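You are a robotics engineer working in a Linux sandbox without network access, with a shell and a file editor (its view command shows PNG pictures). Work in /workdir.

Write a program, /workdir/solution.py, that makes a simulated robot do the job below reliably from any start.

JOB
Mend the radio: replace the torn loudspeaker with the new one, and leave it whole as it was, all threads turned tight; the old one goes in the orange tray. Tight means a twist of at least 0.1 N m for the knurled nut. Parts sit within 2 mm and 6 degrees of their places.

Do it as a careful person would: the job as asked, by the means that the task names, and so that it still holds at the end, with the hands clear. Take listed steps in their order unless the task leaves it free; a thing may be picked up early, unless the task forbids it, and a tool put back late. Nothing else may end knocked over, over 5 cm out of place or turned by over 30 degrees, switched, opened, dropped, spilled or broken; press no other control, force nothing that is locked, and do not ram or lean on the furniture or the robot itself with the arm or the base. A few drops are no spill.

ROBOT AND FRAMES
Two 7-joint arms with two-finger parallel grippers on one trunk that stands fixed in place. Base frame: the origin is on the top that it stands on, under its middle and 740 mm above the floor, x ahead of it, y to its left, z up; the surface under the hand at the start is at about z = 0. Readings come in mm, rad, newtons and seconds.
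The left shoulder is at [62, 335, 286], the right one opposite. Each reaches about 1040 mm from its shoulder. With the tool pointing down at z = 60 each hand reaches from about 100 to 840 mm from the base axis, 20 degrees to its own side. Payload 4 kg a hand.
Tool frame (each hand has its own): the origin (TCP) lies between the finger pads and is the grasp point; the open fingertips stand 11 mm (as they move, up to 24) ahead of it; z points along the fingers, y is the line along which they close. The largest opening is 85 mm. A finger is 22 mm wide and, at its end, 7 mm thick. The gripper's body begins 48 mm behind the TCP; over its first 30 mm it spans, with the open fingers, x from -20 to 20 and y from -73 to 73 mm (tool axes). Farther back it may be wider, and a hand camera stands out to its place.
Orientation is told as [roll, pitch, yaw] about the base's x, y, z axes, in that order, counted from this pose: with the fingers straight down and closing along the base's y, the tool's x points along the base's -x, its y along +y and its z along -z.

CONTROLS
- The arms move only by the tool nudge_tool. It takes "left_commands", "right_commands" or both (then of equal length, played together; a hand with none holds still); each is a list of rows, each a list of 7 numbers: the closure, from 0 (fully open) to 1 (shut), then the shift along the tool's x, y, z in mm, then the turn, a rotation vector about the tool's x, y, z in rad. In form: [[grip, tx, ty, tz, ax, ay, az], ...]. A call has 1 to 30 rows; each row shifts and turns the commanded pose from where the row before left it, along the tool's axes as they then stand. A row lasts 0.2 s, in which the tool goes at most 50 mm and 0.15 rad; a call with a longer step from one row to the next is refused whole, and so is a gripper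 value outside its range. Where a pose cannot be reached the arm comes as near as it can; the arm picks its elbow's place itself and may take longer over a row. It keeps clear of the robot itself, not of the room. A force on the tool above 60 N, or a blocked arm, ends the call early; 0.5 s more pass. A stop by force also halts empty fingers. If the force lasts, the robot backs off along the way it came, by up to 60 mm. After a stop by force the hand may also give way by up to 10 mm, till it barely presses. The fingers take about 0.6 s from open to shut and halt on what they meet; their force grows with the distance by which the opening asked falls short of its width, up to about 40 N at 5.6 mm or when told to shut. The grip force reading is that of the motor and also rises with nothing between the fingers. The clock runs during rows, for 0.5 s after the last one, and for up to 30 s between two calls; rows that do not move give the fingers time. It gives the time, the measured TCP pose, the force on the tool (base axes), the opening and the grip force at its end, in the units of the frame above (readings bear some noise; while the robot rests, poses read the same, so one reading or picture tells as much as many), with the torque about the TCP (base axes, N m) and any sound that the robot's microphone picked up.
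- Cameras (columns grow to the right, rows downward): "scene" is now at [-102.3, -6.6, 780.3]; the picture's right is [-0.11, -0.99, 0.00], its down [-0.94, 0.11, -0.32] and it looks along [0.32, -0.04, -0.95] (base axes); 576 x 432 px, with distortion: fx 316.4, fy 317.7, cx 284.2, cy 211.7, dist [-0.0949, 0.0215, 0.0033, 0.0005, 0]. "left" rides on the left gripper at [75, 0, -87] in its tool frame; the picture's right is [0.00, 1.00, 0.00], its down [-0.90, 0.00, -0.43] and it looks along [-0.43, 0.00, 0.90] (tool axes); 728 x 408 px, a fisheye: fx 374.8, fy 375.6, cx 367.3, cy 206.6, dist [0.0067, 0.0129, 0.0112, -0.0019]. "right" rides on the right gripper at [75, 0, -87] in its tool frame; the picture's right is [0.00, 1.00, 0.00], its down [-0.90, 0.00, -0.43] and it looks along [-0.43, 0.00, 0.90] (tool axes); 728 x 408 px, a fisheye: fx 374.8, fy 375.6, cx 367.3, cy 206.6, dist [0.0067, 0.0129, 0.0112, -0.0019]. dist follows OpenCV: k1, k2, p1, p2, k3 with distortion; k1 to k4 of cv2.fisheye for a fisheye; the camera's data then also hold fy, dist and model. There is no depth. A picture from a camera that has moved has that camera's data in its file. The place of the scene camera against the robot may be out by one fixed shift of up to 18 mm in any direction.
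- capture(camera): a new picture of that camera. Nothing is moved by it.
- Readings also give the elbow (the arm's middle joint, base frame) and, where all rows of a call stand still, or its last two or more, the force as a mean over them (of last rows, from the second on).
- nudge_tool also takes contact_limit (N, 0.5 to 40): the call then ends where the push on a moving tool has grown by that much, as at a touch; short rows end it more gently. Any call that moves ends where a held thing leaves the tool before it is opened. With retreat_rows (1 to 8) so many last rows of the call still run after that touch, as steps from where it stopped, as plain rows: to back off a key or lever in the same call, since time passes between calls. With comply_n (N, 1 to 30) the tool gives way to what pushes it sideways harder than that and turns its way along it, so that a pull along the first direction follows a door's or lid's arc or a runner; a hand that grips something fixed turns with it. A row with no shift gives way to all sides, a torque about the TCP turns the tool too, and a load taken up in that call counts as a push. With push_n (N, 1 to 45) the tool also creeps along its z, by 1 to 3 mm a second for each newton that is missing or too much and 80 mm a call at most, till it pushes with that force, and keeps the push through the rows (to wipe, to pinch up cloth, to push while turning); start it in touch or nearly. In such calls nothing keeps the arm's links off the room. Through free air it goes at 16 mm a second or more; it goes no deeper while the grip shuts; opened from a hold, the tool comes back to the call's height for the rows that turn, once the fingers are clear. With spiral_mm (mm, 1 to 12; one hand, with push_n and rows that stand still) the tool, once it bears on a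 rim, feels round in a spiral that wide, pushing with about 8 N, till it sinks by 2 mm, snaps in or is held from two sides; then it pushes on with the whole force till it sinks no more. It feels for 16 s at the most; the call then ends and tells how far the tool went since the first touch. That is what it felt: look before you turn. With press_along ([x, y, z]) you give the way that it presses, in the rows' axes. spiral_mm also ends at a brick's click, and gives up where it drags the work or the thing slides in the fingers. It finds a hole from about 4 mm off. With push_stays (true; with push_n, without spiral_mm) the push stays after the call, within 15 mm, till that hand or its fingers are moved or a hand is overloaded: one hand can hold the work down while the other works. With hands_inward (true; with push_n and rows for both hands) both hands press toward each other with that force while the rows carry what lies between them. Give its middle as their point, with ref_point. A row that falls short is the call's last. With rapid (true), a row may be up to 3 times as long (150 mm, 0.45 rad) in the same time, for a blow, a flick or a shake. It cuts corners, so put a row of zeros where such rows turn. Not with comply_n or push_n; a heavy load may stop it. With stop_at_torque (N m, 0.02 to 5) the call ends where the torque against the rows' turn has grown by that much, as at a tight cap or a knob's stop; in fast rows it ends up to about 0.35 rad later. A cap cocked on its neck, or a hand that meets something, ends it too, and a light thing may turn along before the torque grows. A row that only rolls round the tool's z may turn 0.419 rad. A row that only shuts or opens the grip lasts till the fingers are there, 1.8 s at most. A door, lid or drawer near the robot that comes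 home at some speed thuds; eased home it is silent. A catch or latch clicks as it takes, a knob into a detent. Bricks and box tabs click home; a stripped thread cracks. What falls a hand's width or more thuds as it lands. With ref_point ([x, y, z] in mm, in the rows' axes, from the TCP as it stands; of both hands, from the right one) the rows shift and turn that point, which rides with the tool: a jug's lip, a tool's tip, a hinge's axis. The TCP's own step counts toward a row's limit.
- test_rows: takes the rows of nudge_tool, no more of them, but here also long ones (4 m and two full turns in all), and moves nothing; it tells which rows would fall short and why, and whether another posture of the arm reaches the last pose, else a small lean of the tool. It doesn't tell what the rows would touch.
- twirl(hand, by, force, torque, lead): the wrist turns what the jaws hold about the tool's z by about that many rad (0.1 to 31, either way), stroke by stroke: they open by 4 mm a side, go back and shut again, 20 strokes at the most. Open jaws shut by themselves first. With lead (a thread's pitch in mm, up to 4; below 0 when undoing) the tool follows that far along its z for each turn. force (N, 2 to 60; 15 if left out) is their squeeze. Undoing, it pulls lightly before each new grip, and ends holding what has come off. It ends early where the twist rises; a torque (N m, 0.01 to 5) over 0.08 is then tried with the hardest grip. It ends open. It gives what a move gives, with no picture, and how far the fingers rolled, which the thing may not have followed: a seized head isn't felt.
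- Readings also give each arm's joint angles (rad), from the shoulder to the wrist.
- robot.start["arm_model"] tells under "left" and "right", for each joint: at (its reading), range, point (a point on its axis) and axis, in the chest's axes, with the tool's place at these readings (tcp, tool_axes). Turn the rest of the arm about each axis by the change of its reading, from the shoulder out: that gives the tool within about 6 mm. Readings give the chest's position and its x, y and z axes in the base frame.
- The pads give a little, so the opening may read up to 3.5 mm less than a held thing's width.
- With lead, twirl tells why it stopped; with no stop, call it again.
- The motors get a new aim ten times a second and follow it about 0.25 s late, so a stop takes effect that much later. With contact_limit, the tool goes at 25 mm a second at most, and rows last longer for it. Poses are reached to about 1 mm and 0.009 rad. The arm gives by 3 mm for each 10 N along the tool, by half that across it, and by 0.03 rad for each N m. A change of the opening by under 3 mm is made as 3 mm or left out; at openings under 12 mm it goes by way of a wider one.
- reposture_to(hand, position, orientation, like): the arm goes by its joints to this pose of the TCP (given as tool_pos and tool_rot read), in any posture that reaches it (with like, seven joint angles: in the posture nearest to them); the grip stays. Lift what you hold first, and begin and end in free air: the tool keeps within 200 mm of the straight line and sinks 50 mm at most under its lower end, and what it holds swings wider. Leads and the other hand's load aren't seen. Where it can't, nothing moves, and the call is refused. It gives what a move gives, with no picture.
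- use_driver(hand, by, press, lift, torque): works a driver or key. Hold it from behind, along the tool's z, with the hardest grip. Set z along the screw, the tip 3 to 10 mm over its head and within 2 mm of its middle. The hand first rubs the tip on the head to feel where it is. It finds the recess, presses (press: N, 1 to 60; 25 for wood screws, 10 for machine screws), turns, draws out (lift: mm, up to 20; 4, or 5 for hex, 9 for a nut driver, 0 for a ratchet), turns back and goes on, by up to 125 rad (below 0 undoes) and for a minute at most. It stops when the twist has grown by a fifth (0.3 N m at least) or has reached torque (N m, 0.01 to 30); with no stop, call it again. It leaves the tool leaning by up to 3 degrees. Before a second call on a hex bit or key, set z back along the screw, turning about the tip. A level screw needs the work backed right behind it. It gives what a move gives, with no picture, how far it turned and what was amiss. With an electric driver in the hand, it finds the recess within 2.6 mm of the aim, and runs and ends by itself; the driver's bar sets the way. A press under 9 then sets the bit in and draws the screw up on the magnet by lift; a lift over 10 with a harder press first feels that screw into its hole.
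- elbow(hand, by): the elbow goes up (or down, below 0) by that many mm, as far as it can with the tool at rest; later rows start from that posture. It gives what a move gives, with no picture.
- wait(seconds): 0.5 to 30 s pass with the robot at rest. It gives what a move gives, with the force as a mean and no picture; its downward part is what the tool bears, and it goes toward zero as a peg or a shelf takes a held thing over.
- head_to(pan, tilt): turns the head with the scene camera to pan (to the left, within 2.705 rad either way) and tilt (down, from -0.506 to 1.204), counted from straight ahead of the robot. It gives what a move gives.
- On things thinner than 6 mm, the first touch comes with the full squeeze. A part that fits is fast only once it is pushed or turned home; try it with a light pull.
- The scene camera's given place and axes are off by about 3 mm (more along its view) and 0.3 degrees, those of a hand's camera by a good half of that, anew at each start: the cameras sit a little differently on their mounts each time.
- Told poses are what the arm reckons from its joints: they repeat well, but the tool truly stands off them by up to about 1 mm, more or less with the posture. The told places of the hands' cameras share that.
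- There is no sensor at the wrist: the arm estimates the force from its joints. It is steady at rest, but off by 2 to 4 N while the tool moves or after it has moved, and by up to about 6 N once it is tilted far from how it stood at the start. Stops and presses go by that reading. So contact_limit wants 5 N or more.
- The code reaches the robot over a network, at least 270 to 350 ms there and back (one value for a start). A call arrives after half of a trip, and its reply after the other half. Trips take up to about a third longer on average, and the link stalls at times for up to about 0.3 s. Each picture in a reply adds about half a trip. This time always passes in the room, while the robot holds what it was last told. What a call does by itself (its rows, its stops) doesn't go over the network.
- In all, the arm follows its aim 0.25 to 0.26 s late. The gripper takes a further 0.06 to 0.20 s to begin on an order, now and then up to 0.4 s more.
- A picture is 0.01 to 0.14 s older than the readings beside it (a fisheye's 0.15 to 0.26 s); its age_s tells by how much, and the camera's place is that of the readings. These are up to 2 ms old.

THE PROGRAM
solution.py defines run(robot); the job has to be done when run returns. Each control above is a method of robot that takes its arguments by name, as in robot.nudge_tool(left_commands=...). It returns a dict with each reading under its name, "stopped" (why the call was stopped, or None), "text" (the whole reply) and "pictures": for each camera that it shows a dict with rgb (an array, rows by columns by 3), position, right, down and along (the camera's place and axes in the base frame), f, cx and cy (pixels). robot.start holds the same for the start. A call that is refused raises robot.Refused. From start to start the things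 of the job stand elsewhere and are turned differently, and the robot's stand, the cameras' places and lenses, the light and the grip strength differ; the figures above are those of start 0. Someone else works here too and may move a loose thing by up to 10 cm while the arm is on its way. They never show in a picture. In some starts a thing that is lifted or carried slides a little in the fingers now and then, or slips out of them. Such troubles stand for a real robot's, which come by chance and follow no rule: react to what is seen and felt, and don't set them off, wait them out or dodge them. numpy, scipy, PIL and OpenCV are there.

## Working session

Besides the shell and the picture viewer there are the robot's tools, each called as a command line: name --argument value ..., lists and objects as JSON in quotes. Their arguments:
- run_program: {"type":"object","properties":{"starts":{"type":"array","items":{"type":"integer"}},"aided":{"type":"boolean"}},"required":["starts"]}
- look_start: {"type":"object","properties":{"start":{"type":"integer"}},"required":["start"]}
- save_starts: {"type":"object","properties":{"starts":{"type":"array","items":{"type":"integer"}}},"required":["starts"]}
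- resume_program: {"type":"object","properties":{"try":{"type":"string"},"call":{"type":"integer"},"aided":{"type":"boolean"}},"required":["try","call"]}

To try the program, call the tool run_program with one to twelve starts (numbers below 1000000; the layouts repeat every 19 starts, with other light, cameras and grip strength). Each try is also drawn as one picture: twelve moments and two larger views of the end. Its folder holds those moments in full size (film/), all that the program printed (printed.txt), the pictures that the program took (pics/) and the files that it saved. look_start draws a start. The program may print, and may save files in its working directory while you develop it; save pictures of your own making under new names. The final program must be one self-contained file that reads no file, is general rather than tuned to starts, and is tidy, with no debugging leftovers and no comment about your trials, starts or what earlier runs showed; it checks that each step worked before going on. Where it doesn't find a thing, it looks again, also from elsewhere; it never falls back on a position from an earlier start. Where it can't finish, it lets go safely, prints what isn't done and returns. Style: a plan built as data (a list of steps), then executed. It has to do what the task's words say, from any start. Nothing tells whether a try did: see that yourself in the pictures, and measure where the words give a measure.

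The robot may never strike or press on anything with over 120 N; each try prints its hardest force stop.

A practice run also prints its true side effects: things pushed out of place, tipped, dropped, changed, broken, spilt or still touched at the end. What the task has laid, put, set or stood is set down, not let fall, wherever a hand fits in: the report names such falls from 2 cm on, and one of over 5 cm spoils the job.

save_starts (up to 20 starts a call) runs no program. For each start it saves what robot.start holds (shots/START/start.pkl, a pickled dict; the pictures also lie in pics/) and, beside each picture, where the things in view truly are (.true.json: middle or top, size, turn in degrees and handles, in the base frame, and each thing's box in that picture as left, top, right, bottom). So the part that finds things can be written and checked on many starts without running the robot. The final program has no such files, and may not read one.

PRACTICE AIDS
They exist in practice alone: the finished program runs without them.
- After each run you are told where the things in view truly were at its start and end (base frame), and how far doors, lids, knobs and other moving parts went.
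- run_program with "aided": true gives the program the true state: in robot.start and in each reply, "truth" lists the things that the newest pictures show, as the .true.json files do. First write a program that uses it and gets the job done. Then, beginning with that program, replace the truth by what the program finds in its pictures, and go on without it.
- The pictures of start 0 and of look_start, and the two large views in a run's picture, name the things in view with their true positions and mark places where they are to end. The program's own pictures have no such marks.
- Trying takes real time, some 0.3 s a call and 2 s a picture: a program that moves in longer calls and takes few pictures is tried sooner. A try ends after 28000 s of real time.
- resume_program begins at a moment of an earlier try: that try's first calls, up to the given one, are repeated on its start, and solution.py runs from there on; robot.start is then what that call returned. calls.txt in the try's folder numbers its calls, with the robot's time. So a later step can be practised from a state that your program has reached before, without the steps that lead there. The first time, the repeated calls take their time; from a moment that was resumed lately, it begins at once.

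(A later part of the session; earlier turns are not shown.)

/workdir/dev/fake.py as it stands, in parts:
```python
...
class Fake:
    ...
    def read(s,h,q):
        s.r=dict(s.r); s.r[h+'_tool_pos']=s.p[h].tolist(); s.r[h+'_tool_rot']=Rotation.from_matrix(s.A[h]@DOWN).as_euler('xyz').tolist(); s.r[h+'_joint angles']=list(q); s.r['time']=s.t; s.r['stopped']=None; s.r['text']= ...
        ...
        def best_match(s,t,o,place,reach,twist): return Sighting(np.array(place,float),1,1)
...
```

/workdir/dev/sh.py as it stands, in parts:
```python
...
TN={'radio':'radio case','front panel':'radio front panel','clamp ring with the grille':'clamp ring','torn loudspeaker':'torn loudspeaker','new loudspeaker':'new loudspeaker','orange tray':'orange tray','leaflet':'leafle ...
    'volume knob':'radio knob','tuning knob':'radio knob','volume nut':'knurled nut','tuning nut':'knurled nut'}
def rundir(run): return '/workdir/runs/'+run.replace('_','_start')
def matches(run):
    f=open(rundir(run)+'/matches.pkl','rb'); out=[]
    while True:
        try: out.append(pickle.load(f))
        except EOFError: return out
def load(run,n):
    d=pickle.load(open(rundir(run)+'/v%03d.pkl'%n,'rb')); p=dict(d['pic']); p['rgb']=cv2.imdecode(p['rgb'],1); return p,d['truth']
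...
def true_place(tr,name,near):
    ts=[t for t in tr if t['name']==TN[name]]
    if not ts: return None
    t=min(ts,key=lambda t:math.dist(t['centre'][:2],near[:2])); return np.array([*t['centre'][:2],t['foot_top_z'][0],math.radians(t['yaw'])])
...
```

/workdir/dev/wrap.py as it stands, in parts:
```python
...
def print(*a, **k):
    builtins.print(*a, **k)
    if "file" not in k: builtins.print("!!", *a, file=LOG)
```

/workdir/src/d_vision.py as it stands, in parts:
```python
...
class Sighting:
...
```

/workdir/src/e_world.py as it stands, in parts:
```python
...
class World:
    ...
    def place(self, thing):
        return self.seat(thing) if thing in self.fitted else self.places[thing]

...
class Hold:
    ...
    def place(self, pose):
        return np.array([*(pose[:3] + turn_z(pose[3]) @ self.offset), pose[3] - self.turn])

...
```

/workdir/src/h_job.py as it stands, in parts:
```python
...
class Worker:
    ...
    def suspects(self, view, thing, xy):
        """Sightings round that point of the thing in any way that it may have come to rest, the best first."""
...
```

```bash
cd /workdir/dev && cat fake.py common.py wrap.py mk.sh sh.py ed.py lg.py d5.py
```

```text
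"""A crude stand-in for the robot, to try the planning on many layouts."""
from common import *
import lib
class Refused(Exception): pass
class Fake:
    Refused=Refused
    def __init__(s,seed,W):
        s.start=dict(start(seed)); s.arms=arms_of(s.start); s.W=W; s.t=0; s.r=dict(s.start); s.r['text']=''; s.calls=0; s.pics=0; s.m=None; s.worst={}
        s.p={h:np.array(s.r[h+'_tool_pos'],float) for h in HANDS}; s.A={h:Rotation.from_euler('xyz',s.r[h+'_tool_rot']).as_matrix()@DOWN for h in HANDS}
        s.tight=0
    def read(s,h,q):
        s.r=dict(s.r); s.r[h+'_tool_pos']=s.p[h].tolist(); s.r[h+'_tool_rot']=Rotation.from_matrix(s.A[h]@DOWN).as_euler('xyz').tolist(); s.r[h+'_joint angles']=list(q); s.r['time']=s.t; s.r['stopped']=None; s.r['text']=''
    def gripped(s,h):
        m=s.m
        if m.rig.holds[h]: return m.rig.holds[h].thing
        if RADIO not in m.world.places: return None
        tip=s.p[h]+s.A[h][:,2]*22; best=None
        for t in [*m.world.unbooked().places,*m.world.fitted]:
            if t in (LEAFLET,TRAY) or (t in m.world.fitted and ((t is RING and PANEL in m.world.fitted) or (t in (OLD_SPEAKER,NEW_SPEAKER) and RING in m.world.fitted))): continue
            pl=m.world.place(t); d=math.dist(pl[:2],tip[:2]); dz=abs(tip[2]-pl[2]-t.bite-(3 if t.end else 0))
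            if d<(80 if t.length>100 else 8) and dz<6.5 and (best is None or dz<best[0]): best=(dz,t)
    def nudge_tool(s,left_commands=None,right_commands=None,contact_limit=None,push_n=None):
        h='left' if left_commands else 'right'; rows=left_commands or right_commands; assert 1<=len(rows)<=30
        q=np.array(s.r[h+'_joint angles']); s.calls+=1; s.t+=0.9; stopped=None; m=s.m; w=s.r[h+'_grip_width']
        for g,*v in rows:
            v=np.array(v); roll=not np.any(v[:5]); assert np.linalg.norm(v[:3])<=50 and np.linalg.norm(v[3:])<=(0.419 if roll else 0.15),v
            s.p[h]=s.p[h]+s.A[h]@v[:3]; s.A[h]=s.A[h]@Rotation.from_rotvec(v[3:]).as_matrix(); s.t+=0.2 if np.any(v) or len(rows)>1 and g<1 else 0.5
            pose=pose_from(s.p[h],s.A[h]); f=s.arms[h].follow(q,[pose,pose],-9); assert f,'unreachable'
            q=f[0][-1]; s.worst['room']=min(s.worst.get('room',9),s.arms[h].room(q).min())
            t=s.gripped(h) if g==1 else None; w=t.width if t else 85*(1-g)
            if t and t in NUTS.values() and m.turns[t]<=0 and len(rows)==1 and np.any(v): s.tight+=1; w+=(s.tight%2)*1.4-0.7
            if contact_limit and v[2]>0.3:
                hold=m.rig.holds[h]; z=None
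                if hold:
                    pl=hold.place(pose); pl1=pl+(0,0,9,0); b=m.world.bearer(pl1) ; z=pl[2]-(0 if b is None else 4 if b is TRAY else 42 if hold.thing in NUTS.values() else hold.thing.seat)
                else:
                    sp=carried(finger_spheres(w),pose[None])[0]; low=(sp[:,2]-sp[:,3]).min(); z=low-(36 if w<1 else 44 if w<13 else 0)
                if z<0: s.p[h][2]-=z; stopped='touch'; break
        s.read(h,q); s.r[h+'_grip_width']=w; s.r['stopped']=stopped
        if push_n and push_n>15: s.r['text']='heard: snap'
        return s.r
    def reposture_to(s,hand,position,orientation,like):
        s.p[hand]=np.array(position); s.A[hand]=Rotation.from_euler('xyz',orientation).as_matrix()@DOWN; s.t+=2; s.read(hand,like); s.worst['rep']=s.worst.get('rep',0)+1; return s.r
    def elbow(s,hand,by):
        q=np.array(s.r[hand+'_joint angles']); pose=pose_from(s.p[hand],s.A[hand]); s.t+=2; s.worst['elb']=s.worst.get('elb',0)+1
        for _ in range(60):
            q2=q.copy(); q2[2]*=0.9; f=s.arms[hand].follow(q2,[pose,pose],0.02)
            if not f: break
            q=f[0][-1]
        s.read(hand,q); return s.r
    def head_to(s,pan,tilt): return s.r
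def fake_run(seed,W,verbose=False):
    R=Fake(seed,W); rng=np.random.default_rng(seed)
    class V:
        def fit(s,o,place,turns=True,give=0): return Sighting(np.array(place,float),1,1)
        def best_match(s,t,o,place,reach,twist): return Sighting(np.array(place,float),1,1)
    class M(Mender):
        def sight(s,view,thing,place): return place+np.r_[rng.normal(0,0.3,2),0,rng.normal(0,0.003)*bool(thing.period)]
        def survey(s,things):
            for h in HANDS: s.retire(h)
            if RADIO not in s.world.places: s.world=W
    m=M(R); R.m=m
    def view(c): R.pics+=1; R.t+=0.5; return V()
    m.rig.view=view; t0=time.process_time(); notes=[]
    for words,action,*things in PLAN:
        t1=time.process_time(); ts=R.t
        ok=carry_out(m,R,words,action,*things)
        if verbose: print(f'   {words}: sim {R.t-ts:.0f} cpu {time.process_time()-t1:.1f}',[m.world.places[t][:2].round() for t in things if t in m.world.places])
        if not ok: break
    return f'{"ok " if ok else "FAIL "+words} sim {R.t:.0f} calls {R.calls} pics {R.pics} cpu {time.process_time()-t0:.0f} {({k:round(float(v),2) for k,v in R.worst.items()})}'
if __name__=='__main__':
    for s in map(int,[a for a in sys.argv[1:] if a!='-v']): print(s,fake_run(s,true_world(s),'-v' in sys.argv),flush=True)
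from lib import *
import time,json
from truths import truths
def T(tr,name): return [t for t in tr if t['name']==name and 'centre' in t]
def start(s): return pickle.load(open(f'/workdir/shots/{s}/start.pkl','rb'))
REV={7:((-102,-140,84),(0,165,90),215),9:((-68,24,90),None,310),16:((-66,-7,90),(97,128,-68),315),18:((-127,135,90),None,265)}
def true_world(s):
    tr=truths(s); L=s%19; P={}
    def pl(t): return np.array([*t['centre'][:2],0,math.radians(t['yaw'])])
    P[RADIO]=pl(tr['radio case']); P[NEW_SPEAKER]=pl(tr['new loudspeaker'])
    if 'orange tray' in tr: P[TRAY]=pl(tr['orange tray'])
    else:
        x,y,a=REV[L][1] if L in REV else (135,-140,-90); P[TRAY]=np.array([x,y,0,math.radians(a)])
    if L in REV:
        x,y,a=REV[L][0]; P[LEAFLET]=np.array([x,y,0,math.radians(a)]); span=(x,REV[L][2])
    else:
        p=pl(tr['leaflet']); p[:2]-=heading(p[3]+math.pi/2)*96.5; P[LEAFLET]=p; span=(-50,p[0]+60)
    return World(P,frozenset([PANEL,RING,OLD_SPEAKER,*KNOBS.values(),*NUTS.values()]),span)
def arms_of(r): return {h:Arm(h,r['arm_model'][h],np.array(r['chest position'])) for h in HANDS}


# ================================================================ dev wrapper
import pickle, time, os, traceback
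RESUME = None
STOP = None
THINGS = {t.name + ("" if t.tip < 2 else " 180"): t for t in SHAPES}
LOG = open("log.txt", "a", buffering=1)
def f1(v): return "[" + " ".join("%.1f" % x if i < 3 else "%.2f" % x for i, x in enumerate(v)) + "]"
class Spy:
    def __init__(s, robot):
        s.r, s.n, s.Refused, s.start, s.truth, s.pic = robot, 0, robot.Refused, robot.start, [], -1
    def __getattr__(s, name):
        f = getattr(s.r, name)
        def call(**kw):
            s.n += 1
            r = f(**kw)
            if name == "capture":
                s.pic = s.n; s.truth = [t for t in r.get("truth", []) if "centre" in t]
                p = dict(r["pictures"][kw["camera"]]); p["rgb"] = cv2.imencode(".png", p["rgb"])[1]
                pickle.dump({"pic": p, "truth": s.truth}, open("v%03d.pkl" % s.n, "wb"))
                print(f"{s.n} capture {kw['camera']} " + " | ".join(f"{t['name'].split()[-1]} {t['centre'][0]:.0f},{t['centre'][1]:.0f} z{t['foot_top_z'][0]:.0f} y{t['yaw']:.0f}" + (f" TILT{t['tilt']:.0f}" if t['tilt'] > 1.5 else "") for t in s.truth if t["name"] != "leaflet"), file=LOG)
                return r
            h = kw.get("hand") or ("right" if "right_commands" in kw else "left")
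            rows = kw.get(h + "_commands", [])
            ex = [l[:150] for l in r["text"].split("\n") if l and not l.startswith(("left_", "right_", "time", "chest", "head", "pictures", "left joints", "right joints"))]
            opt = {k: v for k, v in kw.items() if k in ("contact_limit", "push_n", "spiral_mm", "stop_at_torque", "comply_n")}
            print(f"{s.n} t{r['time']:.0f} {name[:5]} {h[0]} {len(rows)}r {opt or ''} {f1(r[h+'_tool_pos']+r[h+'_tool_rot'])} F{f1(r[h+'_wrist_force'])} Mz{r[h+'_moment'][2]:.2f} w{r[h+'_grip_width']} q{np.round(r[h+'_joint angles'],1)} {ex or ''}", file=LOG)
            return r
        return call
SPY = None
_best = View.best_match
def best_match(view, thing, outline, place, reach, twist):
    r = _best(view, thing, outline, place, reach, twist)
    print(f"    see {thing.name} r{reach:.0f} guess {f1(place)} -> {f1(r.place)} ({math.degrees(r.place[3]):.1f}) score {r.score:.2f} seen {r.seen:.2f}", file=LOG)
    pickle.dump((SPY.pic, thing.name, outline if not thing.tip else round(thing.tip, 2), place, reach, twist, view.origin, cv2.imencode(".png", view.clear)[1], r.place, r.score, r.seen), open("matches.pkl", "ab"))
    return r
View.best_match = best_match
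def freeze(m):
    return dict(places={t.name + ("" if t.tip < 2 else " 180"): p for t, p in m.world.places.items()}, fitted=[t.name for t in m.world.fitted], span=m.world.span, home=m.home, bench=m.bench,
                turns={t.name: v for t, v in m.turns.items()}, shifts=m.rig.shifts, openings=m.rig.openings, arm_model=MODEL, chest=CHEST)
def run(robot):
    global SPY, MODEL, CHEST
    SPY = spy = Spy(robot); first = 0
    if RESUME:
        first = RESUME[1]; st = pickle.load(open(f"/workdir/runs/{RESUME[0]}/state{first:02d}.pkl", "rb"))
        spy.start = {**st["reading"], **robot.start, "arm_model": st["arm_model"], "chest position": st["chest"]}; spy.n = st["n"]
    MODEL, CHEST = spy.start["arm_model"], spy.start["chest position"]
    m = Mender(spy)
    if RESUME:
        m.world = World({THINGS[n]: p for n, p in st["places"].items()}, frozenset(THINGS[n] for n in st["fitted"]), st["span"])
        m.bench = st.get('bench', m.world.places.get(RADIO))
        m.home, m.turns, m.rig.shifts, m.rig.openings = st["home"], {THINGS[n]: v for n, v in st["turns"].items()}, st["shifts"], st["openings"]
    for number, step in enumerate(PLAN):
        if number < first: continue
        if STOP is not None and number >= STOP: return
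        reading = {k: v for k, v in m.rig.reading.items() if k not in ("pictures",)}
        pickle.dump({**freeze(m), "n": spy.n, "reading": reading}, open(f"state{number:02d}.pkl", "wb"))
        print(f"== {number} {step[0]} (after call {spy.n}, t {m.rig.reading['time']:.0f})", file=LOG)
        try:
            ok = carry_out(m, spy, *step)
        except Exception:
            print(traceback.format_exc()[-900:]); return
        if step[1] is Mender.calibrate: print("    shifts", {k: f1(v) for k, v in m.rig.shifts.items()}, f1(m.world.places[RADIO]), file=LOG)
        if not ok:
            print("FAILED at", number, step[0], "call", spy.n); return
    print("all done, t", m.rig.reading["time"], "calls", spy.n)
import builtins
def print(*a, **k):
    builtins.print(*a, **k)
    if "file" not in k: builtins.print("!!", *a, file=LOG)
#!/bin/bash
# usage: mk.sh [RESUME python expr] [STOP] [extra file]
cd /workdir; cat src/*.py dev/wrap.py $3 | sed "s|^RESUME = None|RESUME = ${1:-None}|; s|^STOP = None|STOP = ${2:-None}|" > solution.py; python3 -m py_compile solution.py
from common import *
THINGS = {t.name + ("" if t.tip < 2 else " 180"): t for t in SHAPES}
TN={'radio':'radio case','front panel':'radio front panel','clamp ring with the grille':'clamp ring','torn loudspeaker':'torn loudspeaker','new loudspeaker':'new loudspeaker','orange tray':'orange tray','leaflet':'leaflet',
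    'volume knob':'radio knob','tuning knob':'radio knob','volume nut':'knurled nut','tuning nut':'knurled nut'}
def rundir(run): return '/workdir/runs/'+run.replace('_','_start')
def matches(run):
    f=open(rundir(run)+'/matches.pkl','rb'); out=[]
    while True:
        try: out.append(pickle.load(f))
        except EOFError: return out
def load(run,n):
    d=pickle.load(open(rundir(run)+'/v%03d.pkl'%n,'rb')); p=dict(d['pic']); p['rgb']=cv2.imdecode(p['rgb'],1); return p,d['truth']
def view_of(run,m):
    p,tr=load(run,m[0]); v=View(p,m[6]-np.array(p['position'])); v.clear=cv2.imdecode(m[7],0); return v,tr
def true_place(tr,name,near):
    ts=[t for t in tr if t['name']==TN[name]]
    if not ts: return None
    t=min(ts,key=lambda t:math.dist(t['centre'][:2],near[:2])); return np.array([*t['centre'][:2],t['foot_top_z'][0],math.radians(t['yaw'])])
def draw(v,items,k=2,mask=True,gain=None):
    im=v.rgb.copy(); im*=gain or 230/np.percentile(im,99)
    if mask: im[v.clear==0]*=0.6
    im=cv2.resize(np.clip(im,0,255).astype(np.uint8),None,fx=k,fy=k,interpolation=cv2.INTER_CUBIC)
    for pts,c in items:
        for u in v.project(pts[:,:3]): cv2.circle(im,tuple(np.round(((u+0.5)*k-0.5)*8).astype(int).tolist()),9,c,-1,cv2.LINE_AA,3)
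    return im[:,:,::-1]
if __name__=='__main__':
    run=sys.argv[1]; ims=[]
    for a in sys.argv[2:]:
        if '_' in a: run=a; continue
        ms=[m for m in matches(run) if m[0]==int(a)]; seen=set(); items=[]
        for m in ms:
            if m[1] in seen: continue
            seen.add(m[1]); v,tr=view_of(run,m); items.append((placed(m[2],m[8]),(0,255,0)))
        ims.append(draw(v,items,2 if len(sys.argv)<5 else 1))
    if len(ims)>2:
        ims+=[ims[0]*0]*(len(ims)%2); ims=[np.hstack(ims[i:i+2]) for i in range(0,len(ims),2)]
    cv2.imwrite('/tmp/o.png',np.vstack(ims))
def sub(p, *pairs):
    s=open('/workdir/src/'+p).read()
    for a,b in pairs:
        assert s.count(a)==1,(p,a,s.count(a))
        s=s.replace(a,b)
    open('/workdir/src/'+p,'w').write(s)
def span(p,a,b,new):
    s=open('/workdir/src/'+p).read(); assert s.count(a)==1,(a,s.count(a)); i=s.index(a); j=s.index(b,i) if b else len(s); open('/workdir/src/'+p,'w').write(s[:i]+new+s[j:])
import sys,re
"""lg.py run from to [kinds]: compact view of a log"""
run,a,b=sys.argv[1],int(sys.argv[2]),int(sys.argv[3]); only=sys.argv[4] if len(sys.argv)>4 else None
import glob; run='/workdir/runs/'+run.replace('_','_start'); n=0
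for l in open(run+'/log.txt'):
    m=re.match(r'(\d+) ',l)
    if m: n=int(m.group(1))
    if not a<=n<=b: continue
    l=l.rstrip()
    if only=='s' and m and 'capture' not in l: continue
    l=re.sub(r"\[.stopped in row (\d+) \(\w+ hand\): the force on the tool changed by as much.*",r'TOUCH\1',l)
    l=re.sub(r" q\[[^\]]*\]",'',l); l=l.replace("{'contact_limit': ",'cl').replace('.0}','').replace('-0.00','0').replace('0.00','0').replace('nudge ','')
    if 'capture' in l:
        l=re.sub(r' \| (nut|knob) [^|]*','',l) if only!='k' else l
    print(l[:200])
from sh import *
def state(run,k):
    st=pickle.load(open(rundir(run)+'/state%02d.pkl'%k,'rb'))
    W=World({THINGS[n]:p for n,p in st['places'].items()},frozenset(THINGS[n] for n in st['fitted']),st['span'])
    return W,Planner({h:Arm(h,st['arm_model'][h],np.array(st['chest'])) for h in HANDS}),st
if __name__=='__main__':
    W,P,st=state('027_15',18); N=NUTS[1]
    for xy in [(91,-6),(80,0),(70,10),(60,45),(30,60),(0,66),(-30,58),(100,60)]:
        w=W.setting(N,(*xy,0,0)); t=time.time(); seat=w.seat(N); c=P.carry_to(w,holds_for(N),seat); r=c or P.relay(w,holds_for(N),seat)
        print(xy,bool(c),r and (r[0].hand,round(r[0].hold.tilt,2),r[0].low.round(1),r[1].low.round(1)),round(time.time()-t,1))
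```

```bash
cd /workdir/dev && python3 - <<'E'
s=open('fake.py').read()
s=s.replace("""        def best_match(s,t,o,place,reach,twist): return Sighting(np.array(place,float),1,1)
""","""        def best_match(s,t,o,place,reach,twist): return Sighting(np.array(place,float),1,1)
        def hiding(s,*a,**k): return s
""")
s=s.replace("""        def survey(s,things):""","""        def suspects(s,view,thing,xy): return [(thing,Sighting(s.world.place(thing),1,1))]
        def survey(s,things):""")
open('fake.py','w').write(s)
E
cat lib.py; (python3 fake.py 0 1 2 3 4 5 6 7 8 9 > /tmp/f1.txt 2>&1 &) ; timeout 570 python3 fake.py 10 11 12 13 14 15 16 17 18; cat /tmp/f1.txt
```

```text
import glob,sys,pickle,os
import numpy as np
np.set_printoptions(precision=2, suppress=True, linewidth=170)
SRC=''.join(open(f).read() for f in sorted(glob.glob('/workdir/src/*.py')))
open('/tmp/sol_all.py','w').write(SRC)
exec(compile(SRC,'/tmp/sol_all.py','exec'))
10 ok  sim 954 calls 293 pics 49 cpu 16 {'room': 0.08, 'rep': 19.0}
11 ok  sim 949 calls 295 pics 49 cpu 15 {'room': 0.15, 'rep': 21.0}
12 ok  sim 948 calls 294 pics 49 cpu 13 {'room': 0.07, 'rep': 19.0, 'elb': 1.0}
13 ok  sim 864 calls 268 pics 41 cpu 12 {'room': 0.08, 'rep': 20.0}
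14 ok  sim 919 calls 287 pics 47 cpu 15 {'room': 0.12, 'rep': 21.0}
15 ok  sim 934 calls 287 pics 47 cpu 13 {'room': 0.08, 'rep': 21.0}
16 ok  sim 922 calls 288 pics 47 cpu 24 {'room': 0.1, 'rep': 22.0, 'elb': 1.0}
17 ok  sim 929 calls 291 pics 47 cpu 13 {'room': 0.08, 'rep': 23.0, 'elb': 1.0}
18 ok  sim 920 calls 287 pics 47 cpu 17 {'room': 0.08, 'rep': 21.0, 'elb': 1.0}
0 ok  sim 900 calls 271 pics 41 cpu 16 {'room': 0.15, 'rep': 23.0}
1 ok  sim 936 calls 289 pics 47 cpu 17 {'room': 0.11, 'rep': 23.0}
2 ok  sim 931 calls 287 pics 47 cpu 15 {'room': 0.18, 'rep': 21.0}
3 ok  sim 926 calls 287 pics 47 cpu 18 {'room': 0.05, 'rep': 21.0, 'elb': 1.0}
4 ok  sim 920 calls 289 pics 47 cpu 12 {'room': 0.09, 'rep': 23.0}
5 ok  sim 924 calls 288 pics 47 cpu 13 {'room': 0.15, 'rep': 22.0}
6 ok  sim 912 calls 286 pics 47 cpu 14 {'room': 0.09, 'rep': 19.0, 'elb': 1.0}
7 ok  sim 948 calls 289 pics 47 cpu 15 {'room': 0.17, 'rep': 23.0, 'elb': 1.0}
8 ok  sim 887 calls 270 pics 41 cpu 11 {'room': 0.05, 'rep': 22.0}
```

```bash
cd /workdir && dev/mk.sh
```

```text
(no output)
```

run_program --starts '[12,14,21]' --aided true

```text
start 12: the program ran to its end; ended at 1251 s after 375 calls; force stops 0; side effects: none; picture: runs/030_start12/film.png
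truly, at the start (base frame, mm): radio case middle [189.0, 172.0, 29.0], turned -111.0 degrees; new loudspeaker middle [67.0, 242.0, 12.0], turned -84.0 degrees; speaker grille middle [189.0, 172.0, 34.0], turned -111.0 degrees; radio front panel middle [189.0, 172.0, 29.0], turned -111.0 degrees; knurled nut middle [213.0, 237.0, 40.0], turned -111.0 degrees; radio knob middle [213.0, 237.0, 56.0], turned -111.0 degrees; knurled nut middle [164.0, 106.0, 40.0], turned -111.0 degrees; radio knob middle [164.0, 106.0, 56.0], turned -111.0 degrees; orange tray top [157.0, -85.0, 4.0], turned -27.0 degrees; leaflet middle [396.0, -32.0, 133.0], turned -82.0 degrees; orange tray middle [157.0, -85.0, 13.0], turned -27.0 degrees
truly, at the end (base frame, mm): radio case middle [189.0, 174.0, 29.0], turned -110.0 degrees; speaker grille middle [189.0, 174.0, 34.0], turned -108.0 degrees; radio front panel middle [189.0, 175.0, 29.0], turned -110.0 degrees; knurled nut middle [212.0, 240.0, 40.0], turned -96.0 degrees; radio knob middle [212.0, 240.0, 56.0], turned -111.0 degrees; knurled nut middle [165.0, 108.0, 40.0], turned -43.0 degrees; radio knob middle [165.0, 108.0, 56.0], turned -109.0 degrees; torn loudspeaker middle [158.0, -85.0, 16.0], turned -87.0 degrees; orange tray top [157.0, -85.0, 4.0], turned -27.0 degrees; leaflet middle [396.0, -32.0, 133.0], turned -82.0 degrees
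all done, t 1251.3 calls 375

start 14: the program ran to its end; ended at 1239 s after 373 calls; force stops 0; side effects: none; picture: runs/030_start14/film.png
truly, at the start (base frame, mm): radio case middle [169.0, 136.0, 29.0], turned -84.0 degrees; new loudspeaker middle [63.0, 186.0, 12.0], turned -156.0 degrees; speaker grille middle [169.0, 136.0, 34.0], turned -84.0 degrees; radio front panel middle [169.0, 136.0, 29.0], turned -84.0 degrees; knurled nut middle [161.0, 206.0, 40.0], turned -84.0 degrees; radio knob middle [161.0, 206.0, 56.0], turned -84.0 degrees; knurled nut middle [176.0, 66.0, 40.0], turned -84.0 degrees; radio knob middle [176.0, 66.0, 56.0], turned -84.0 degrees; orange tray top [131.0, -97.0, 4.0], turned -173.0 degrees; leaflet middle [378.0, -17.0, 133.0], turned -97.0 degrees; orange tray middle [131.0, -97.0, 13.0], turned -173.0 degrees
truly, at the end (base frame, mm): radio case middle [167.0, 137.0, 29.0], turned -85.0 degrees; speaker grille middle [167.0, 137.0, 34.0], turned -85.0 degrees; radio front panel middle [167.0, 137.0, 29.0], turned -85.0 degrees; knurled nut middle [160.0, 207.0, 40.0], turned -80.0 degrees; radio knob middle [160.0, 207.0, 56.0], turned -84.0 degrees; knurled nut middle [173.0, 67.0, 40.0], turned 20.0 degrees; radio knob middle [173.0, 67.0, 56.0], turned -85.0 degrees; torn loudspeaker middle [130.0, -97.0, 16.0], turned -82.0 degrees; orange tray top [131.0, -97.0, 4.0], turned -173.0 degrees
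all done, t 1239.2 calls 373

start 21: the program ran to its end; ended at 1258 s after 373 calls; force stops 0; side effects: none; picture: runs/030_start21/film.png
truly, at the start (base frame, mm): radio case middle [140.0, 35.0, 29.0], turned -118.0 degrees; new loudspeaker middle [6.0, 217.0, 12.0], turned 106.0 degrees; speaker grille middle [140.0, 35.0, 34.0], turned -118.0 degrees; radio front panel middle [140.0, 35.0, 29.0], turned -118.0 degrees; knurled nut middle [172.0, 97.0, 40.0], turned -118.0 degrees; radio knob middle [172.0, 97.0, 56.0], turned -118.0 degrees; knurled nut middle [108.0, -27.0, 40.0], turned -118.0 degrees; radio knob middle [108.0, -27.0, 56.0], turned -118.0 degrees; orange tray top [80.0, -190.0, 4.0], turned -90.0 degrees; leaflet middle [350.0, 33.0, 133.0], turned -94.0 degrees
truly, at the end (base frame, mm): radio case middle [141.0, 35.0, 29.0], turned -117.0 degrees; speaker grille middle [142.0, 35.0, 34.0], turned -118.0 degrees; radio front panel middle [141.0, 34.0, 29.0], turned -117.0 degrees; knurled nut middle [173.0, 97.0, 40.0], turned -14.0 degrees; radio knob middle [173.0, 97.0, 56.0], turned -117.0 degrees; knurled nut middle [109.0, -28.0, 40.0], turned 176.0 degrees; radio knob middle [109.0, -28.0, 56.0], turned -118.0 degrees; torn loudspeaker middle [82.0, -190.0, 16.0], turned -30.0 degrees; orange tray top [80.0, -190.0, 4.0], turned -90.0 degrees; leaflet middle [350.0, 33.0, 133.0], turned -94.0 degrees
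all done, t 1257.5 calls 373
```

```bash
cd /workdir && grep "!!" runs/030_*/log.txt; cd dev; python3 mv.py 030_12 030_14 030_21 2>&1 | tail -20; cat mv.py
```

```text
runs/030_start12/log.txt:!! all done, t 1251.3 calls 375
runs/030_start14/log.txt:!! all done, t 1239.2 calls 373
runs/030_start21/log.txt:!! all done, t 1257.5 calls 373
030_12 24:case [189 172]->[214  60]; 373:case [216  65]->[189 174]; 373:loudspeaker [215  65]->[188 174]
030_14 24:case [169 136]->[222  -1]; 365:case [228   3]->[167 137]; 365:loudspeaker [228   3]->[167 137]
030_21 24:case [140  35]->[190   3]; 365:case [198   6]->[141  35]; 365:loudspeaker [198   6]->[141  34]
"""things that moved between two pictures, by the truth"""
from sh import *
import glob
for run in sys.argv[1:]:
    last={}; out=[]
    for f in sorted(glob.glob(rundir(run)+'/v*.pkl')):
        n=int(f[-7:-4]); tr=pickle.load(open(f,'rb'))['truth']
        for name in {t['name'] for t in tr}:
            ts=[t for t in tr if t['name']==name]
            if name in ('knurled nut','radio knob') and len(ts)<2: continue
            for i,t in enumerate(ts):
                k=(name,i); p=np.r_[t['centre'][:2],t['foot_top_z'][0]]
                if k in last and math.dist(p[:2],last[k][:2])>9 and p[2]<5 and last[k][2]<5 and abs(p[2]-last[k][2])<2: out.append(f"{n}:{name.split()[-1]} {last[k][:2].astype(int)}->{p[:2].astype(int)}")
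                if t['tilt']>4 and (k not in last or math.dist(p,last[k])>2): out.append(f"{n}:{name.split()[-1]} TILT{t['tilt']:.0f} z{p[2]:.0f}")
                last[k]=p
    print(run,'; '.join(o for o in out if 'loudspeaker' not in o or 'TILT' in o or True)[:420])
```

```bash
cd /workdir && for r in 12 14 21; do echo "-- $r"; grep -E "r120|r30" runs/030_start$r/log.txt | cut -c1-150 | head -40; done
```

```text
-- 12
    see radio r120 guess [192.9 175.6 0.0 0.00] -> [190.1 172.4 0.0 -1.93] (-110.4) score 0.77 seen 0.79
    see new loudspeaker r30 guess [63.4 244.2 0.0 0.00] -> [63.4 244.2 0.0 0.00] (0.0) score 0.00 seen 0.00
    see new loudspeaker r120 guess [63.4 244.2 0.0 0.00] -> [143.1 336.7 0.0 0.00] (0.0) score 0.17 seen 0.50
    see orange tray r30 guess [153.9 -88.3 0.0 -0.47] -> [153.9 -88.3 0.0 -0.47] (-26.9) score 0.00 seen 0.00
    see orange tray r120 guess [153.9 -88.3 0.0 -0.47] -> [164.8 30.1 0.0 0.07] (4.0) score 0.05 seen 0.09
    see radio r30 guess [213.7 59.2 0.0 -1.57] -> [183.4 54.5 0.0 -1.34] (-76.7) score 0.30 seen 0.03
    see radio r120 guess [213.7 59.2 0.0 -1.57] -> [192.8 125.3 0.0 -3.15] (-180.2) score 0.19 seen 0.32
    see radio r30 guess [213.7 59.2 0.0 -1.57] -> [213.7 59.2 0.0 -1.57] (-89.9) score 0.00 seen 0.00
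    see radio r120 guess [213.7 59.2 0.0 -1.57] -> [260.1 -48.8 0.0 -1.93] (-110.9) score 0.18 seen 0.25
    see radio r30 guess [213.6 61.2 0.0 -1.54] -> [190.6 61.6 0.0 -1.56] (-89.5) score 0.27 seen 0.32
    see radio r120 guess [213.6 61.2 0.0 -1.54] -> [194.3 103.4 0.0 -3.11] (-178.0) score 0.16 seen 0.57
    see radio r30 guess [213.9 61.5 0.0 -1.56] -> [214.1 60.9 0.0 -1.56] (-89.4) score 0.49 seen 0.77
    see radio r120 guess [213.9 61.5 0.0 -1.56] -> [214.1 60.9 0.0 -1.56] (-89.4) score 0.49 seen 0.77
    see orange tray r30 guess [153.9 -88.3 0.0 -0.47] -> [153.9 -88.3 0.0 -0.47] (-26.9) score 0.00 seen 0.00
    see orange tray r120 guess [153.9 -88.3 0.0 -0.47] -> [145.2 13.9 0.0 -0.51] (-29.1) score 0.28 seen 0.03
    see volume knob r30 guess [140.2 59.9 0.0 -1.56] -> [165.4 71.5 0.0 -1.56] (-89.2) score 0.16 seen 0.50
    see volume knob r120 guess [140.2 59.9 0.0 -1.56] -> [150.2 118.6 0.0 -1.56] (-89.2) score 0.20 seen 0.55
    see radio r30 guess [213.4 61.2 0.0 -1.56] -> [222.8 77.8 0.0 -1.47] (-84.3) score 0.23 seen 0.21
    see radio r120 guess [213.4 61.2 0.0 -1.56] -> [271.4 170.2 0.0 0.58] (33.4) score 0.25 seen 0.47
    see radio r30 guess [215.0 61.8 0.0 -1.56] -> [218.1 29.8 0.0 -1.53] (-87.5) score 0.34 seen 0.10
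    see radio r120 guess [215.0 61.8 0.0 -1.56] -> [207.2 -4.1 0.0 -4.28] (-245.3) score 0.21 seen 0.25
    see torn loudspeaker r30 guess [158.4 -84.6 4.0 -1.52] -> [135.1 -111.9 4.0 -1.52] (-87.3) score 0.09 seen 0.41
    see torn loudspeaker r120 guess [158.4 -84.6 4.0 -1.52] -> [241.5 -190.8 4.0 -1.52] (-87.3) score 0.24 seen 0.42
    see radio r30 guess [215.4 61.4 0.0 -1.56] -> [218.6 83.1 0.0 -1.57] (-90.0) score 0.36 seen 0.28
    see radio r120 guess [215.4 61.4 0.0 -1.56] -> [219.3 83.0 0.0 -4.70] (-269.0) score 0.31 seen 0.36
    see radio r30 guess [213.4 60.9 0.0 -1.56] -> [213.4 60.9 0.0 -1.57] (-89.7) score 0.51 seen 0.64
    see radio r120 guess [213.4 60.9 0.0 -1.56] -> [213.4 60.9 0.0 -1.57] (-89.7) score 0.51 seen 0.64
    see volume knob r30 guess [140.2 59.9 0.0 -1.56] -> [122.1 91.0 0.0 -1.56] (-89.2) score 0.09 seen 0.80
    see volume knob r120 guess [140.2 59.9 0.0 -1.56] -> [151.3 123.7 0.0 -1.56] (-89.2) score 0.18 seen 0.76
    see orange tray r30 guess [158.6 -84.9 0.0 -0.46] -> [158.6 -84.9 0.0 -0.46] (-26.5) score 0.00 seen 0.00
    see orange tray r120 guess [158.6 -84.9 0.0 -0.46] -> [59.2 4.5 0.0 -1.54] (-88.4) score 0.15 seen 0.18
    see radio r30 guess [215.7 62.3 0.0 -1.56] -> [215.2 64.5 0.0 -1.55] (-88.7) score 0.49 seen 0.42
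    see radio r120 guess [215.7 62.3 0.0 -1.56] -> [214.7 61.7 0.0 -1.54] (-88.0) score 0.39 seen 0.42
    see radio r30 guess [214.7 61.7 0.0 -1.54] -> [192.4 64.6 0.0 -1.60] (-91.7) score 0.22 seen 0.22
    see radio r120 guess [214.7 61.7 0.0 -1.54] -> [116.0 179.6 0.0 -4.27] (-244.6) score 0.19 seen 0.64
    see radio r30 guess [214.7 61.7 0.0 -1.54] -> [214.8 64.0 0.0 -1.60] (-91.5) score 0.50 seen 0.64
    see radio r120 guess [214.7 61.7 0.0 -1.54] -> [214.8 64.0 0.0 -1.60] (-91.5) score 0.50 seen 0.64
    see radio r30 guess [215.0 63.6 0.0 -1.60] -> [215.8 64.0 0.0 -1.61] (-92.0) score 0.54 seen 0.65
    see radio r120 guess [215.0 63.6 0.0 -1.60] -> [215.8 64.0 0.0 -1.60] (-92.0) score 0.54 seen 0.65
    see radio r30 guess [215.8 64.0 0.0 -1.60] -> [215.1 63.7 0.0 -1.59] (-91.1) score 0.49 seen 0.80
-- 14
    see radio r120 guess [171.9 135.4 0.0 0.00] -> [171.2 140.5 0.0 -1.47] (-84.0) score 0.67 seen 0.71
    see orange tray r30 guess [127.7 -95.3 0.0 0.13] -> [142.9 -90.3 0.0 0.12] (7.2) score 0.39 seen 0.58
    see orange tray r120 guess [127.7 -95.3 0.0 0.13] -> [128.0 -102.5 0.0 -1.45] (-82.8) score 0.35 seen 0.57
    see orange tray r30 guess [127.7 -95.3 0.0 0.13] -> [127.7 -95.3 0.0 0.13] (7.5) score 0.00 seen 0.00
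    see orange tray r120 guess [127.7 -95.3 0.0 0.13] -> [45.2 18.1 0.0 -0.11] (-6.1) score 0.03 seen 0.15
    see orange tray r30 guess [127.7 -95.3 0.0 0.13] -> [130.1 -96.5 0.0 0.12] (7.0) score 0.40 seen 0.74
    see orange tray r120 guess [127.7 -95.3 0.0 0.13] -> [134.2 -94.9 0.0 0.12] (6.9) score 0.34 seen 0.74
    see radio r30 guess [224.7 1.2 0.0 -1.53] -> [224.7 0.7 0.0 -1.52] (-87.2) score 0.77 seen 0.09
    see radio r120 guess [224.7 1.2 0.0 -1.53] -> [215.5 71.5 0.0 1.58] (90.5) score 0.20 seen 0.54
    see orange tray r30 guess [127.7 -95.3 0.0 0.13] -> [127.7 -95.3 0.0 0.13] (7.5) score 0.00 seen 0.00
    see orange tray r120 guess [127.7 -95.3 0.0 0.13] -> [46.1 24.0 0.0 0.20] (11.5) score 0.25 seen 0.07
    see tuning nut r30 guess [155.6 -0.5 0.0 -0.25] -> [180.5 6.9 0.0 -0.25] (-14.3) score 0.16 seen 0.16
    see tuning nut r120 guess [155.6 -0.5 0.0 -0.25] -> [207.3 110.6 0.0 -0.25] (-14.3) score 0.14 seen 0.73
    see radio r30 guess [224.7 1.2 0.0 -1.53] -> [225.7 0.8 0.0 -1.53] (-87.4) score 0.54 seen 0.87
    see radio r120 guess [224.7 1.2 0.0 -1.53] -> [225.7 0.8 0.0 -1.53] (-87.4) score 0.54 seen 0.87
    see radio r30 guess [224.9 0.9 0.0 -1.53] -> [224.6 0.7 0.0 -1.53] (-87.8) score 0.38 seen 0.13
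    see radio r120 guess [224.9 0.9 0.0 -1.53] -> [241.7 120.1 0.0 -1.56] (-89.4) score 0.20 seen 0.33
    see clamp ring with the grille r30 guess [230.3 164.8 0.0 -1.57] -> [201.0 155.5 0.0 -1.39] (-79.9) score 0.14 seen 0.27
    see clamp ring with the grille r120 guess [230.3 164.8 0.0 -1.57] -> [212.8 217.3 0.0 -0.41] (-23.3) score 0.14 seen 0.64
    see radio r30 guess [225.0 0.8 0.0 -1.53] -> [228.1 23.6 0.0 -1.52] (-87.2) score 0.24 seen 0.29
    see radio r120 guess [225.0 0.8 0.0 -1.53] -> [222.4 117.2 0.0 1.58] (90.6) score 0.32 seen 0.35
    see radio r30 guess [226.3 0.6 0.0 -1.53] -> [226.2 0.2 0.0 -1.52] (-87.2) score 0.71 seen 0.08
    see radio r120 guess [226.3 0.6 0.0 -1.53] -> [216.3 70.8 0.0 -4.66] (-266.8) score 0.19 seen 0.60
    see orange tray r30 guess [130.5 -96.3 0.0 0.13] -> [130.5 -96.3 0.0 0.13] (7.2) score 0.00 seen 0.00
    see orange tray r120 guess [130.5 -96.3 0.0 0.13] -> [117.0 19.0 0.0 -0.45] (-25.8) score 0.13 seen 0.22
    see torn loudspeaker r30 guess [130.2 -96.4 4.0 -1.44] -> [130.2 -96.4 4.0 -1.44] (-82.5) score 0.00 seen 0.00
    see torn loudspeaker r120 guess [130.2 -96.4 4.0 -1.44] -> [130.2 -96.4 4.0 -1.44] (-82.5) score 0.00 seen 0.00
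    see orange tray r30 guess [130.5 -96.3 0.0 0.13] -> [112.4 -105.6 0.0 0.13] (7.5) score 0.31 seen 0.50
    see orange tray r120 guess [130.5 -96.3 0.0 0.13] -> [128.0 -96.2 0.0 0.13] (7.2) score 0.38 seen 0.37
    see radio r30 guess [226.3 0.6 0.0 -1.53] -> [224.7 1.4 0.0 -1.53] (-87.5) score 0.98 seen 0.17
    see radio r120 guess [226.3 0.6 0.0 -1.53] -> [224.7 1.4 0.0 -1.53] (-87.5) score 0.97 seen 0.17
    see volume knob r30 guess [215.8 -179.7 0.0 -1.05] -> [199.5 -177.1 0.0 -1.05] (-59.9) score 0.22 seen 0.24
    see volume knob r120 guess [215.8 -179.7 0.0 -1.05] -> [249.6 -213.5 0.0 -1.05] (-59.9) score 0.23 seen 0.46
    see radio r30 guess [224.0 2.3 0.0 -1.53] -> [225.9 4.4 0.0 -1.53] (-87.9) score 0.46 seen 0.43
    see radio r120 guess [224.0 2.3 0.0 -1.53] -> [225.9 4.4 0.0 -1.53] (-87.9) score 0.46 seen 0.43
    see torn loudspeaker r30 guess [130.2 -96.4 4.0 -1.44] -> [147.6 -77.4 4.0 -1.44] (-82.5) score 0.45 seen 0.21
    see torn loudspeaker r120 guess [130.2 -96.4 4.0 -1.44] -> [147.6 -77.4 4.0 -1.44] (-82.5) score 0.45 seen 0.21
    see torn loudspeaker r30 guess [130.2 -96.4 4.0 -1.44] -> [151.2 -75.1 4.0 -1.44] (-82.5) score 0.33 seen 1.00
    see torn loudspeaker r120 guess [130.2 -96.4 4.0 -1.44] -> [151.2 -75.1 4.0 -1.44] (-82.5) score 0.33 seen 1.00
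    see orange tray r30 guess [130.5 -96.3 0.0 0.13] -> [131.7 -94.1 0.0 0.12] (7.1) score 0.71 seen 0.19
-- 21
    see radio r120 guess [142.7 35.8 0.0 0.00] -> [139.9 34.9 0.0 -2.05] (-117.2) score 0.78 seen 0.77
    see orange tray r30 guess [77.8 -192.8 0.0 -1.58] -> [77.8 -192.8 0.0 -1.58] (-90.3) score 0.00 seen 0.00
    see orange tray r120 guess [77.8 -192.8 0.0 -1.58] -> [103.1 -73.8 0.0 -0.09] (-5.2) score 0.24 seen 0.05
    see new loudspeaker r30 guess [4.7 219.1 0.0 0.00] -> [33.2 201.1 0.0 0.00] (0.0) score 0.90 seen 0.14
    see new loudspeaker r120 guess [4.7 219.1 0.0 0.00] -> [33.2 201.1 0.0 0.00] (0.0) score 0.90 seen 0.14
    see radio r30 guess [190.9 3.4 0.0 -1.57] -> [185.9 -27.2 0.0 -1.34] (-76.8) score 0.21 seen 0.13
    see radio r120 guess [190.9 3.4 0.0 -1.57] -> [190.7 -111.8 0.0 -1.58] (-90.8) score 0.18 seen 0.44
    see radio r30 guess [191.4 1.9 0.0 -1.57] -> [187.8 28.7 0.0 -1.36] (-77.9) score 0.22 seen 0.22
    see radio r120 guess [191.4 1.9 0.0 -1.57] -> [121.7 77.6 0.0 -2.45] (-140.5) score 0.15 seen 0.54
    see volume knob r30 guess [183.7 -149.8 0.0 -0.79] -> [183.4 -150.1 0.0 -0.79] (-45.2) score 0.74 seen 0.16
    see volume knob r120 guess [183.7 -149.8 0.0 -0.79] -> [142.3 -143.2 0.0 -0.79] (-45.2) score 0.25 seen 1.00
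    see tuning knob r30 guess [213.8 150.4 0.0 -2.35] -> [244.3 140.8 0.0 -2.35] (-134.9) score 0.08 seen 0.45
    see tuning knob r120 guess [213.8 150.4 0.0 -2.35] -> [284.2 242.4 0.0 -2.35] (-134.9) score 0.30 seen 0.51
    see radio r30 guess [193.3 2.7 0.0 -1.57] -> [193.3 2.7 0.0 -1.57] (-90.0) score 0.00 seen 0.00
    see radio r120 guess [193.3 2.7 0.0 -1.57] -> [80.3 101.7 0.0 -1.46] (-83.5) score 0.13 seen 0.53
    see radio r30 guess [194.8 3.8 0.0 -1.56] -> [180.2 23.1 0.0 -1.60] (-91.7) score 0.29 seen 0.15
    see radio r120 guess [194.8 3.8 0.0 -1.56] -> [126.5 124.4 0.0 0.25] (14.4) score 0.21 seen 0.43
    see radio r30 guess [194.8 3.8 0.0 -1.56] -> [195.5 3.6 0.0 -1.56] (-89.3) score 0.52 seen 0.45
    see radio r120 guess [194.8 3.8 0.0 -1.56] -> [195.5 3.6 0.0 -1.56] (-89.3) score 0.52 seen 0.45
    see radio r30 guess [195.5 3.4 0.0 -1.56] -> [195.6 3.4 0.0 -1.57] (-90.1) score 0.42 seen 0.10
    see radio r120 guess [195.5 3.4 0.0 -1.56] -> [101.1 122.9 0.0 -3.74] (-214.2) score 0.21 seen 0.45
    see radio r30 guess [196.0 3.3 0.0 -1.56] -> [163.5 19.7 0.0 -1.53] (-87.7) score 0.25 seen 0.20
    see radio r120 guess [196.0 3.3 0.0 -1.56] -> [113.9 110.6 0.0 -3.40] (-194.8) score 0.23 seen 0.37
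    see radio r30 guess [195.1 3.8 0.0 -1.56] -> [195.5 3.1 0.0 -1.55] (-89.0) score 0.80 seen 0.11
    see radio r120 guess [195.1 3.8 0.0 -1.56] -> [190.4 79.0 0.0 -4.63] (-265.2) score 0.19 seen 0.55
    see torn loudspeaker r30 guess [80.5 -189.3 4.0 -0.53] -> [103.1 -170.5 4.0 -0.53] (-30.4) score 0.20 seen 0.51
    see torn loudspeaker r120 guess [80.5 -189.3 4.0 -0.53] -> [58.3 -156.6 4.0 -0.53] (-30.4) score 0.22 seen 0.53
    see radio r30 guess [195.1 3.8 0.0 -1.56] -> [177.5 -3.0 0.0 -1.56] (-89.4) score 0.70 seen 0.16
    see radio r120 guess [195.1 3.8 0.0 -1.56] -> [174.9 -53.3 0.0 -1.64] (-93.7) score 0.19 seen 0.43
    see radio r30 guess [195.1 3.8 0.0 -1.56] -> [194.8 5.0 0.0 -1.56] (-89.6) score 0.67 seen 0.20
    see radio r120 guess [195.1 3.8 0.0 -1.56] -> [194.8 5.0 0.0 -1.56] (-89.6) score 0.67 seen 0.20
    see torn loudspeaker r30 guess [80.5 -189.3 4.0 -0.53] -> [78.6 -191.7 4.0 -0.53] (-30.4) score 0.27 seen 0.38
    see torn loudspeaker r120 guess [80.5 -189.3 4.0 -0.53] -> [105.4 -180.8 4.0 -0.53] (-30.4) score 0.17 seen 1.00
    see orange tray r30 guess [80.7 -189.1 0.0 -1.57] -> [108.4 -168.4 0.0 -1.58] (-90.3) score 0.18 seen 0.32
    see orange tray r120 guess [80.7 -189.1 0.0 -1.57] -> [168.6 -159.5 0.0 -2.72] (-156.0) score 0.16 seen 0.54
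    see radio r30 guess [198.5 6.3 0.0 -1.62] -> [198.5 6.3 0.0 -1.62] (-92.6) score 0.00 seen 0.00
    see radio r120 guess [198.5 6.3 0.0 -1.62] -> [230.1 126.6 0.0 -4.35] (-249.2) score 0.20 seen 0.49
    see torn loudspeaker r30 guess [80.5 -189.3 4.0 -0.53] -> [105.1 -171.7 4.0 -0.53] (-30.4) score 0.29 seen 1.00
    see torn loudspeaker r120 guess [80.5 -189.3 4.0 -0.53] -> [105.1 -171.7 4.0 -0.53] (-30.4) score 0.29 seen 1.00
    see orange tray r30 guess [80.7 -189.1 0.0 -1.57] -> [80.7 -189.1 0.0 -1.57] (-90.1) score 0.00 seen 0.00
```

```bash
cd /workdir/dev && cat > fp.py <<'E'
"""the best scores of wrong matches"""
from sh import *
import collections
W=collections.defaultdict(list); G=collections.defaultdict(list)
for run in sys.argv[1:]:
    tr={}
    for m in matches(run):
        n,name,_,guess,reach,twist,_,_,pl,score,seen=m
        if name not in TN or name=='leaflet' or reach>200: continue
        if n not in tr: tr[n]=pickle.load(open(rundir(run)+'/v%03d.pkl'%n,'rb'))['truth']
        t=true_place(tr[n],name,pl); off=math.dist(t[:2],pl[:2]) if t is not None else math.dist(guess[:2],pl[:2])
        need={9:0.2,30:0.35,120:0.5}.get(round(reach),0.2); key=name.split()[-1]
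        if off>7 and seen>need and math.dist(guess[:2],pl[:2])>7: W[key].append((round(score,2),round(seen,2),round(reach),round(off),run,n))
for k,v in W.items(): print(k,len(v),sorted(v,reverse=True)[:4])
E
python3 fp.py 030_12 030_14 030_21
```

```text
tray 7 [(0.52, 0.5, 9, 8, '030_12', 14), (0.51, 0.32, 9, 9, '030_21', 14), (0.47, 0.43, 9, 10, '030_12', 190), (0.4, 0.58, 9, 14, '030_14', 14)]
loudspeaker 14 [(0.41, 1.0, 5, 238, '030_21', 369), (0.37, 1.0, 5, 245, '030_14', 369), (0.33, 1.0, 120, 31, '030_14', 355), (0.33, 1.0, 30, 31, '030_14', 355)]
radio 7 [(0.2, 0.54, 120, 72, '030_14', 149), (0.19, 0.64, 120, 153, '030_12', 282), (0.19, 0.6, 120, 71, '030_14', 208), (0.19, 0.55, 120, 75, '030_21', 207)]
knob 8 [(0.3, 0.51, 120, 116, '030_21', 135), (0.25, 1.0, 120, 41, '030_21', 104), (0.2, 0.55, 120, 60, '030_12', 159), (0.18, 0.76, 120, 65, '030_12', 219)]
nut 1 [(0.14, 0.73, 120, 120, '030_14', 149)]
grille 1 [(0.14, 0.64, 120, 57, '030_14', 181)]
```

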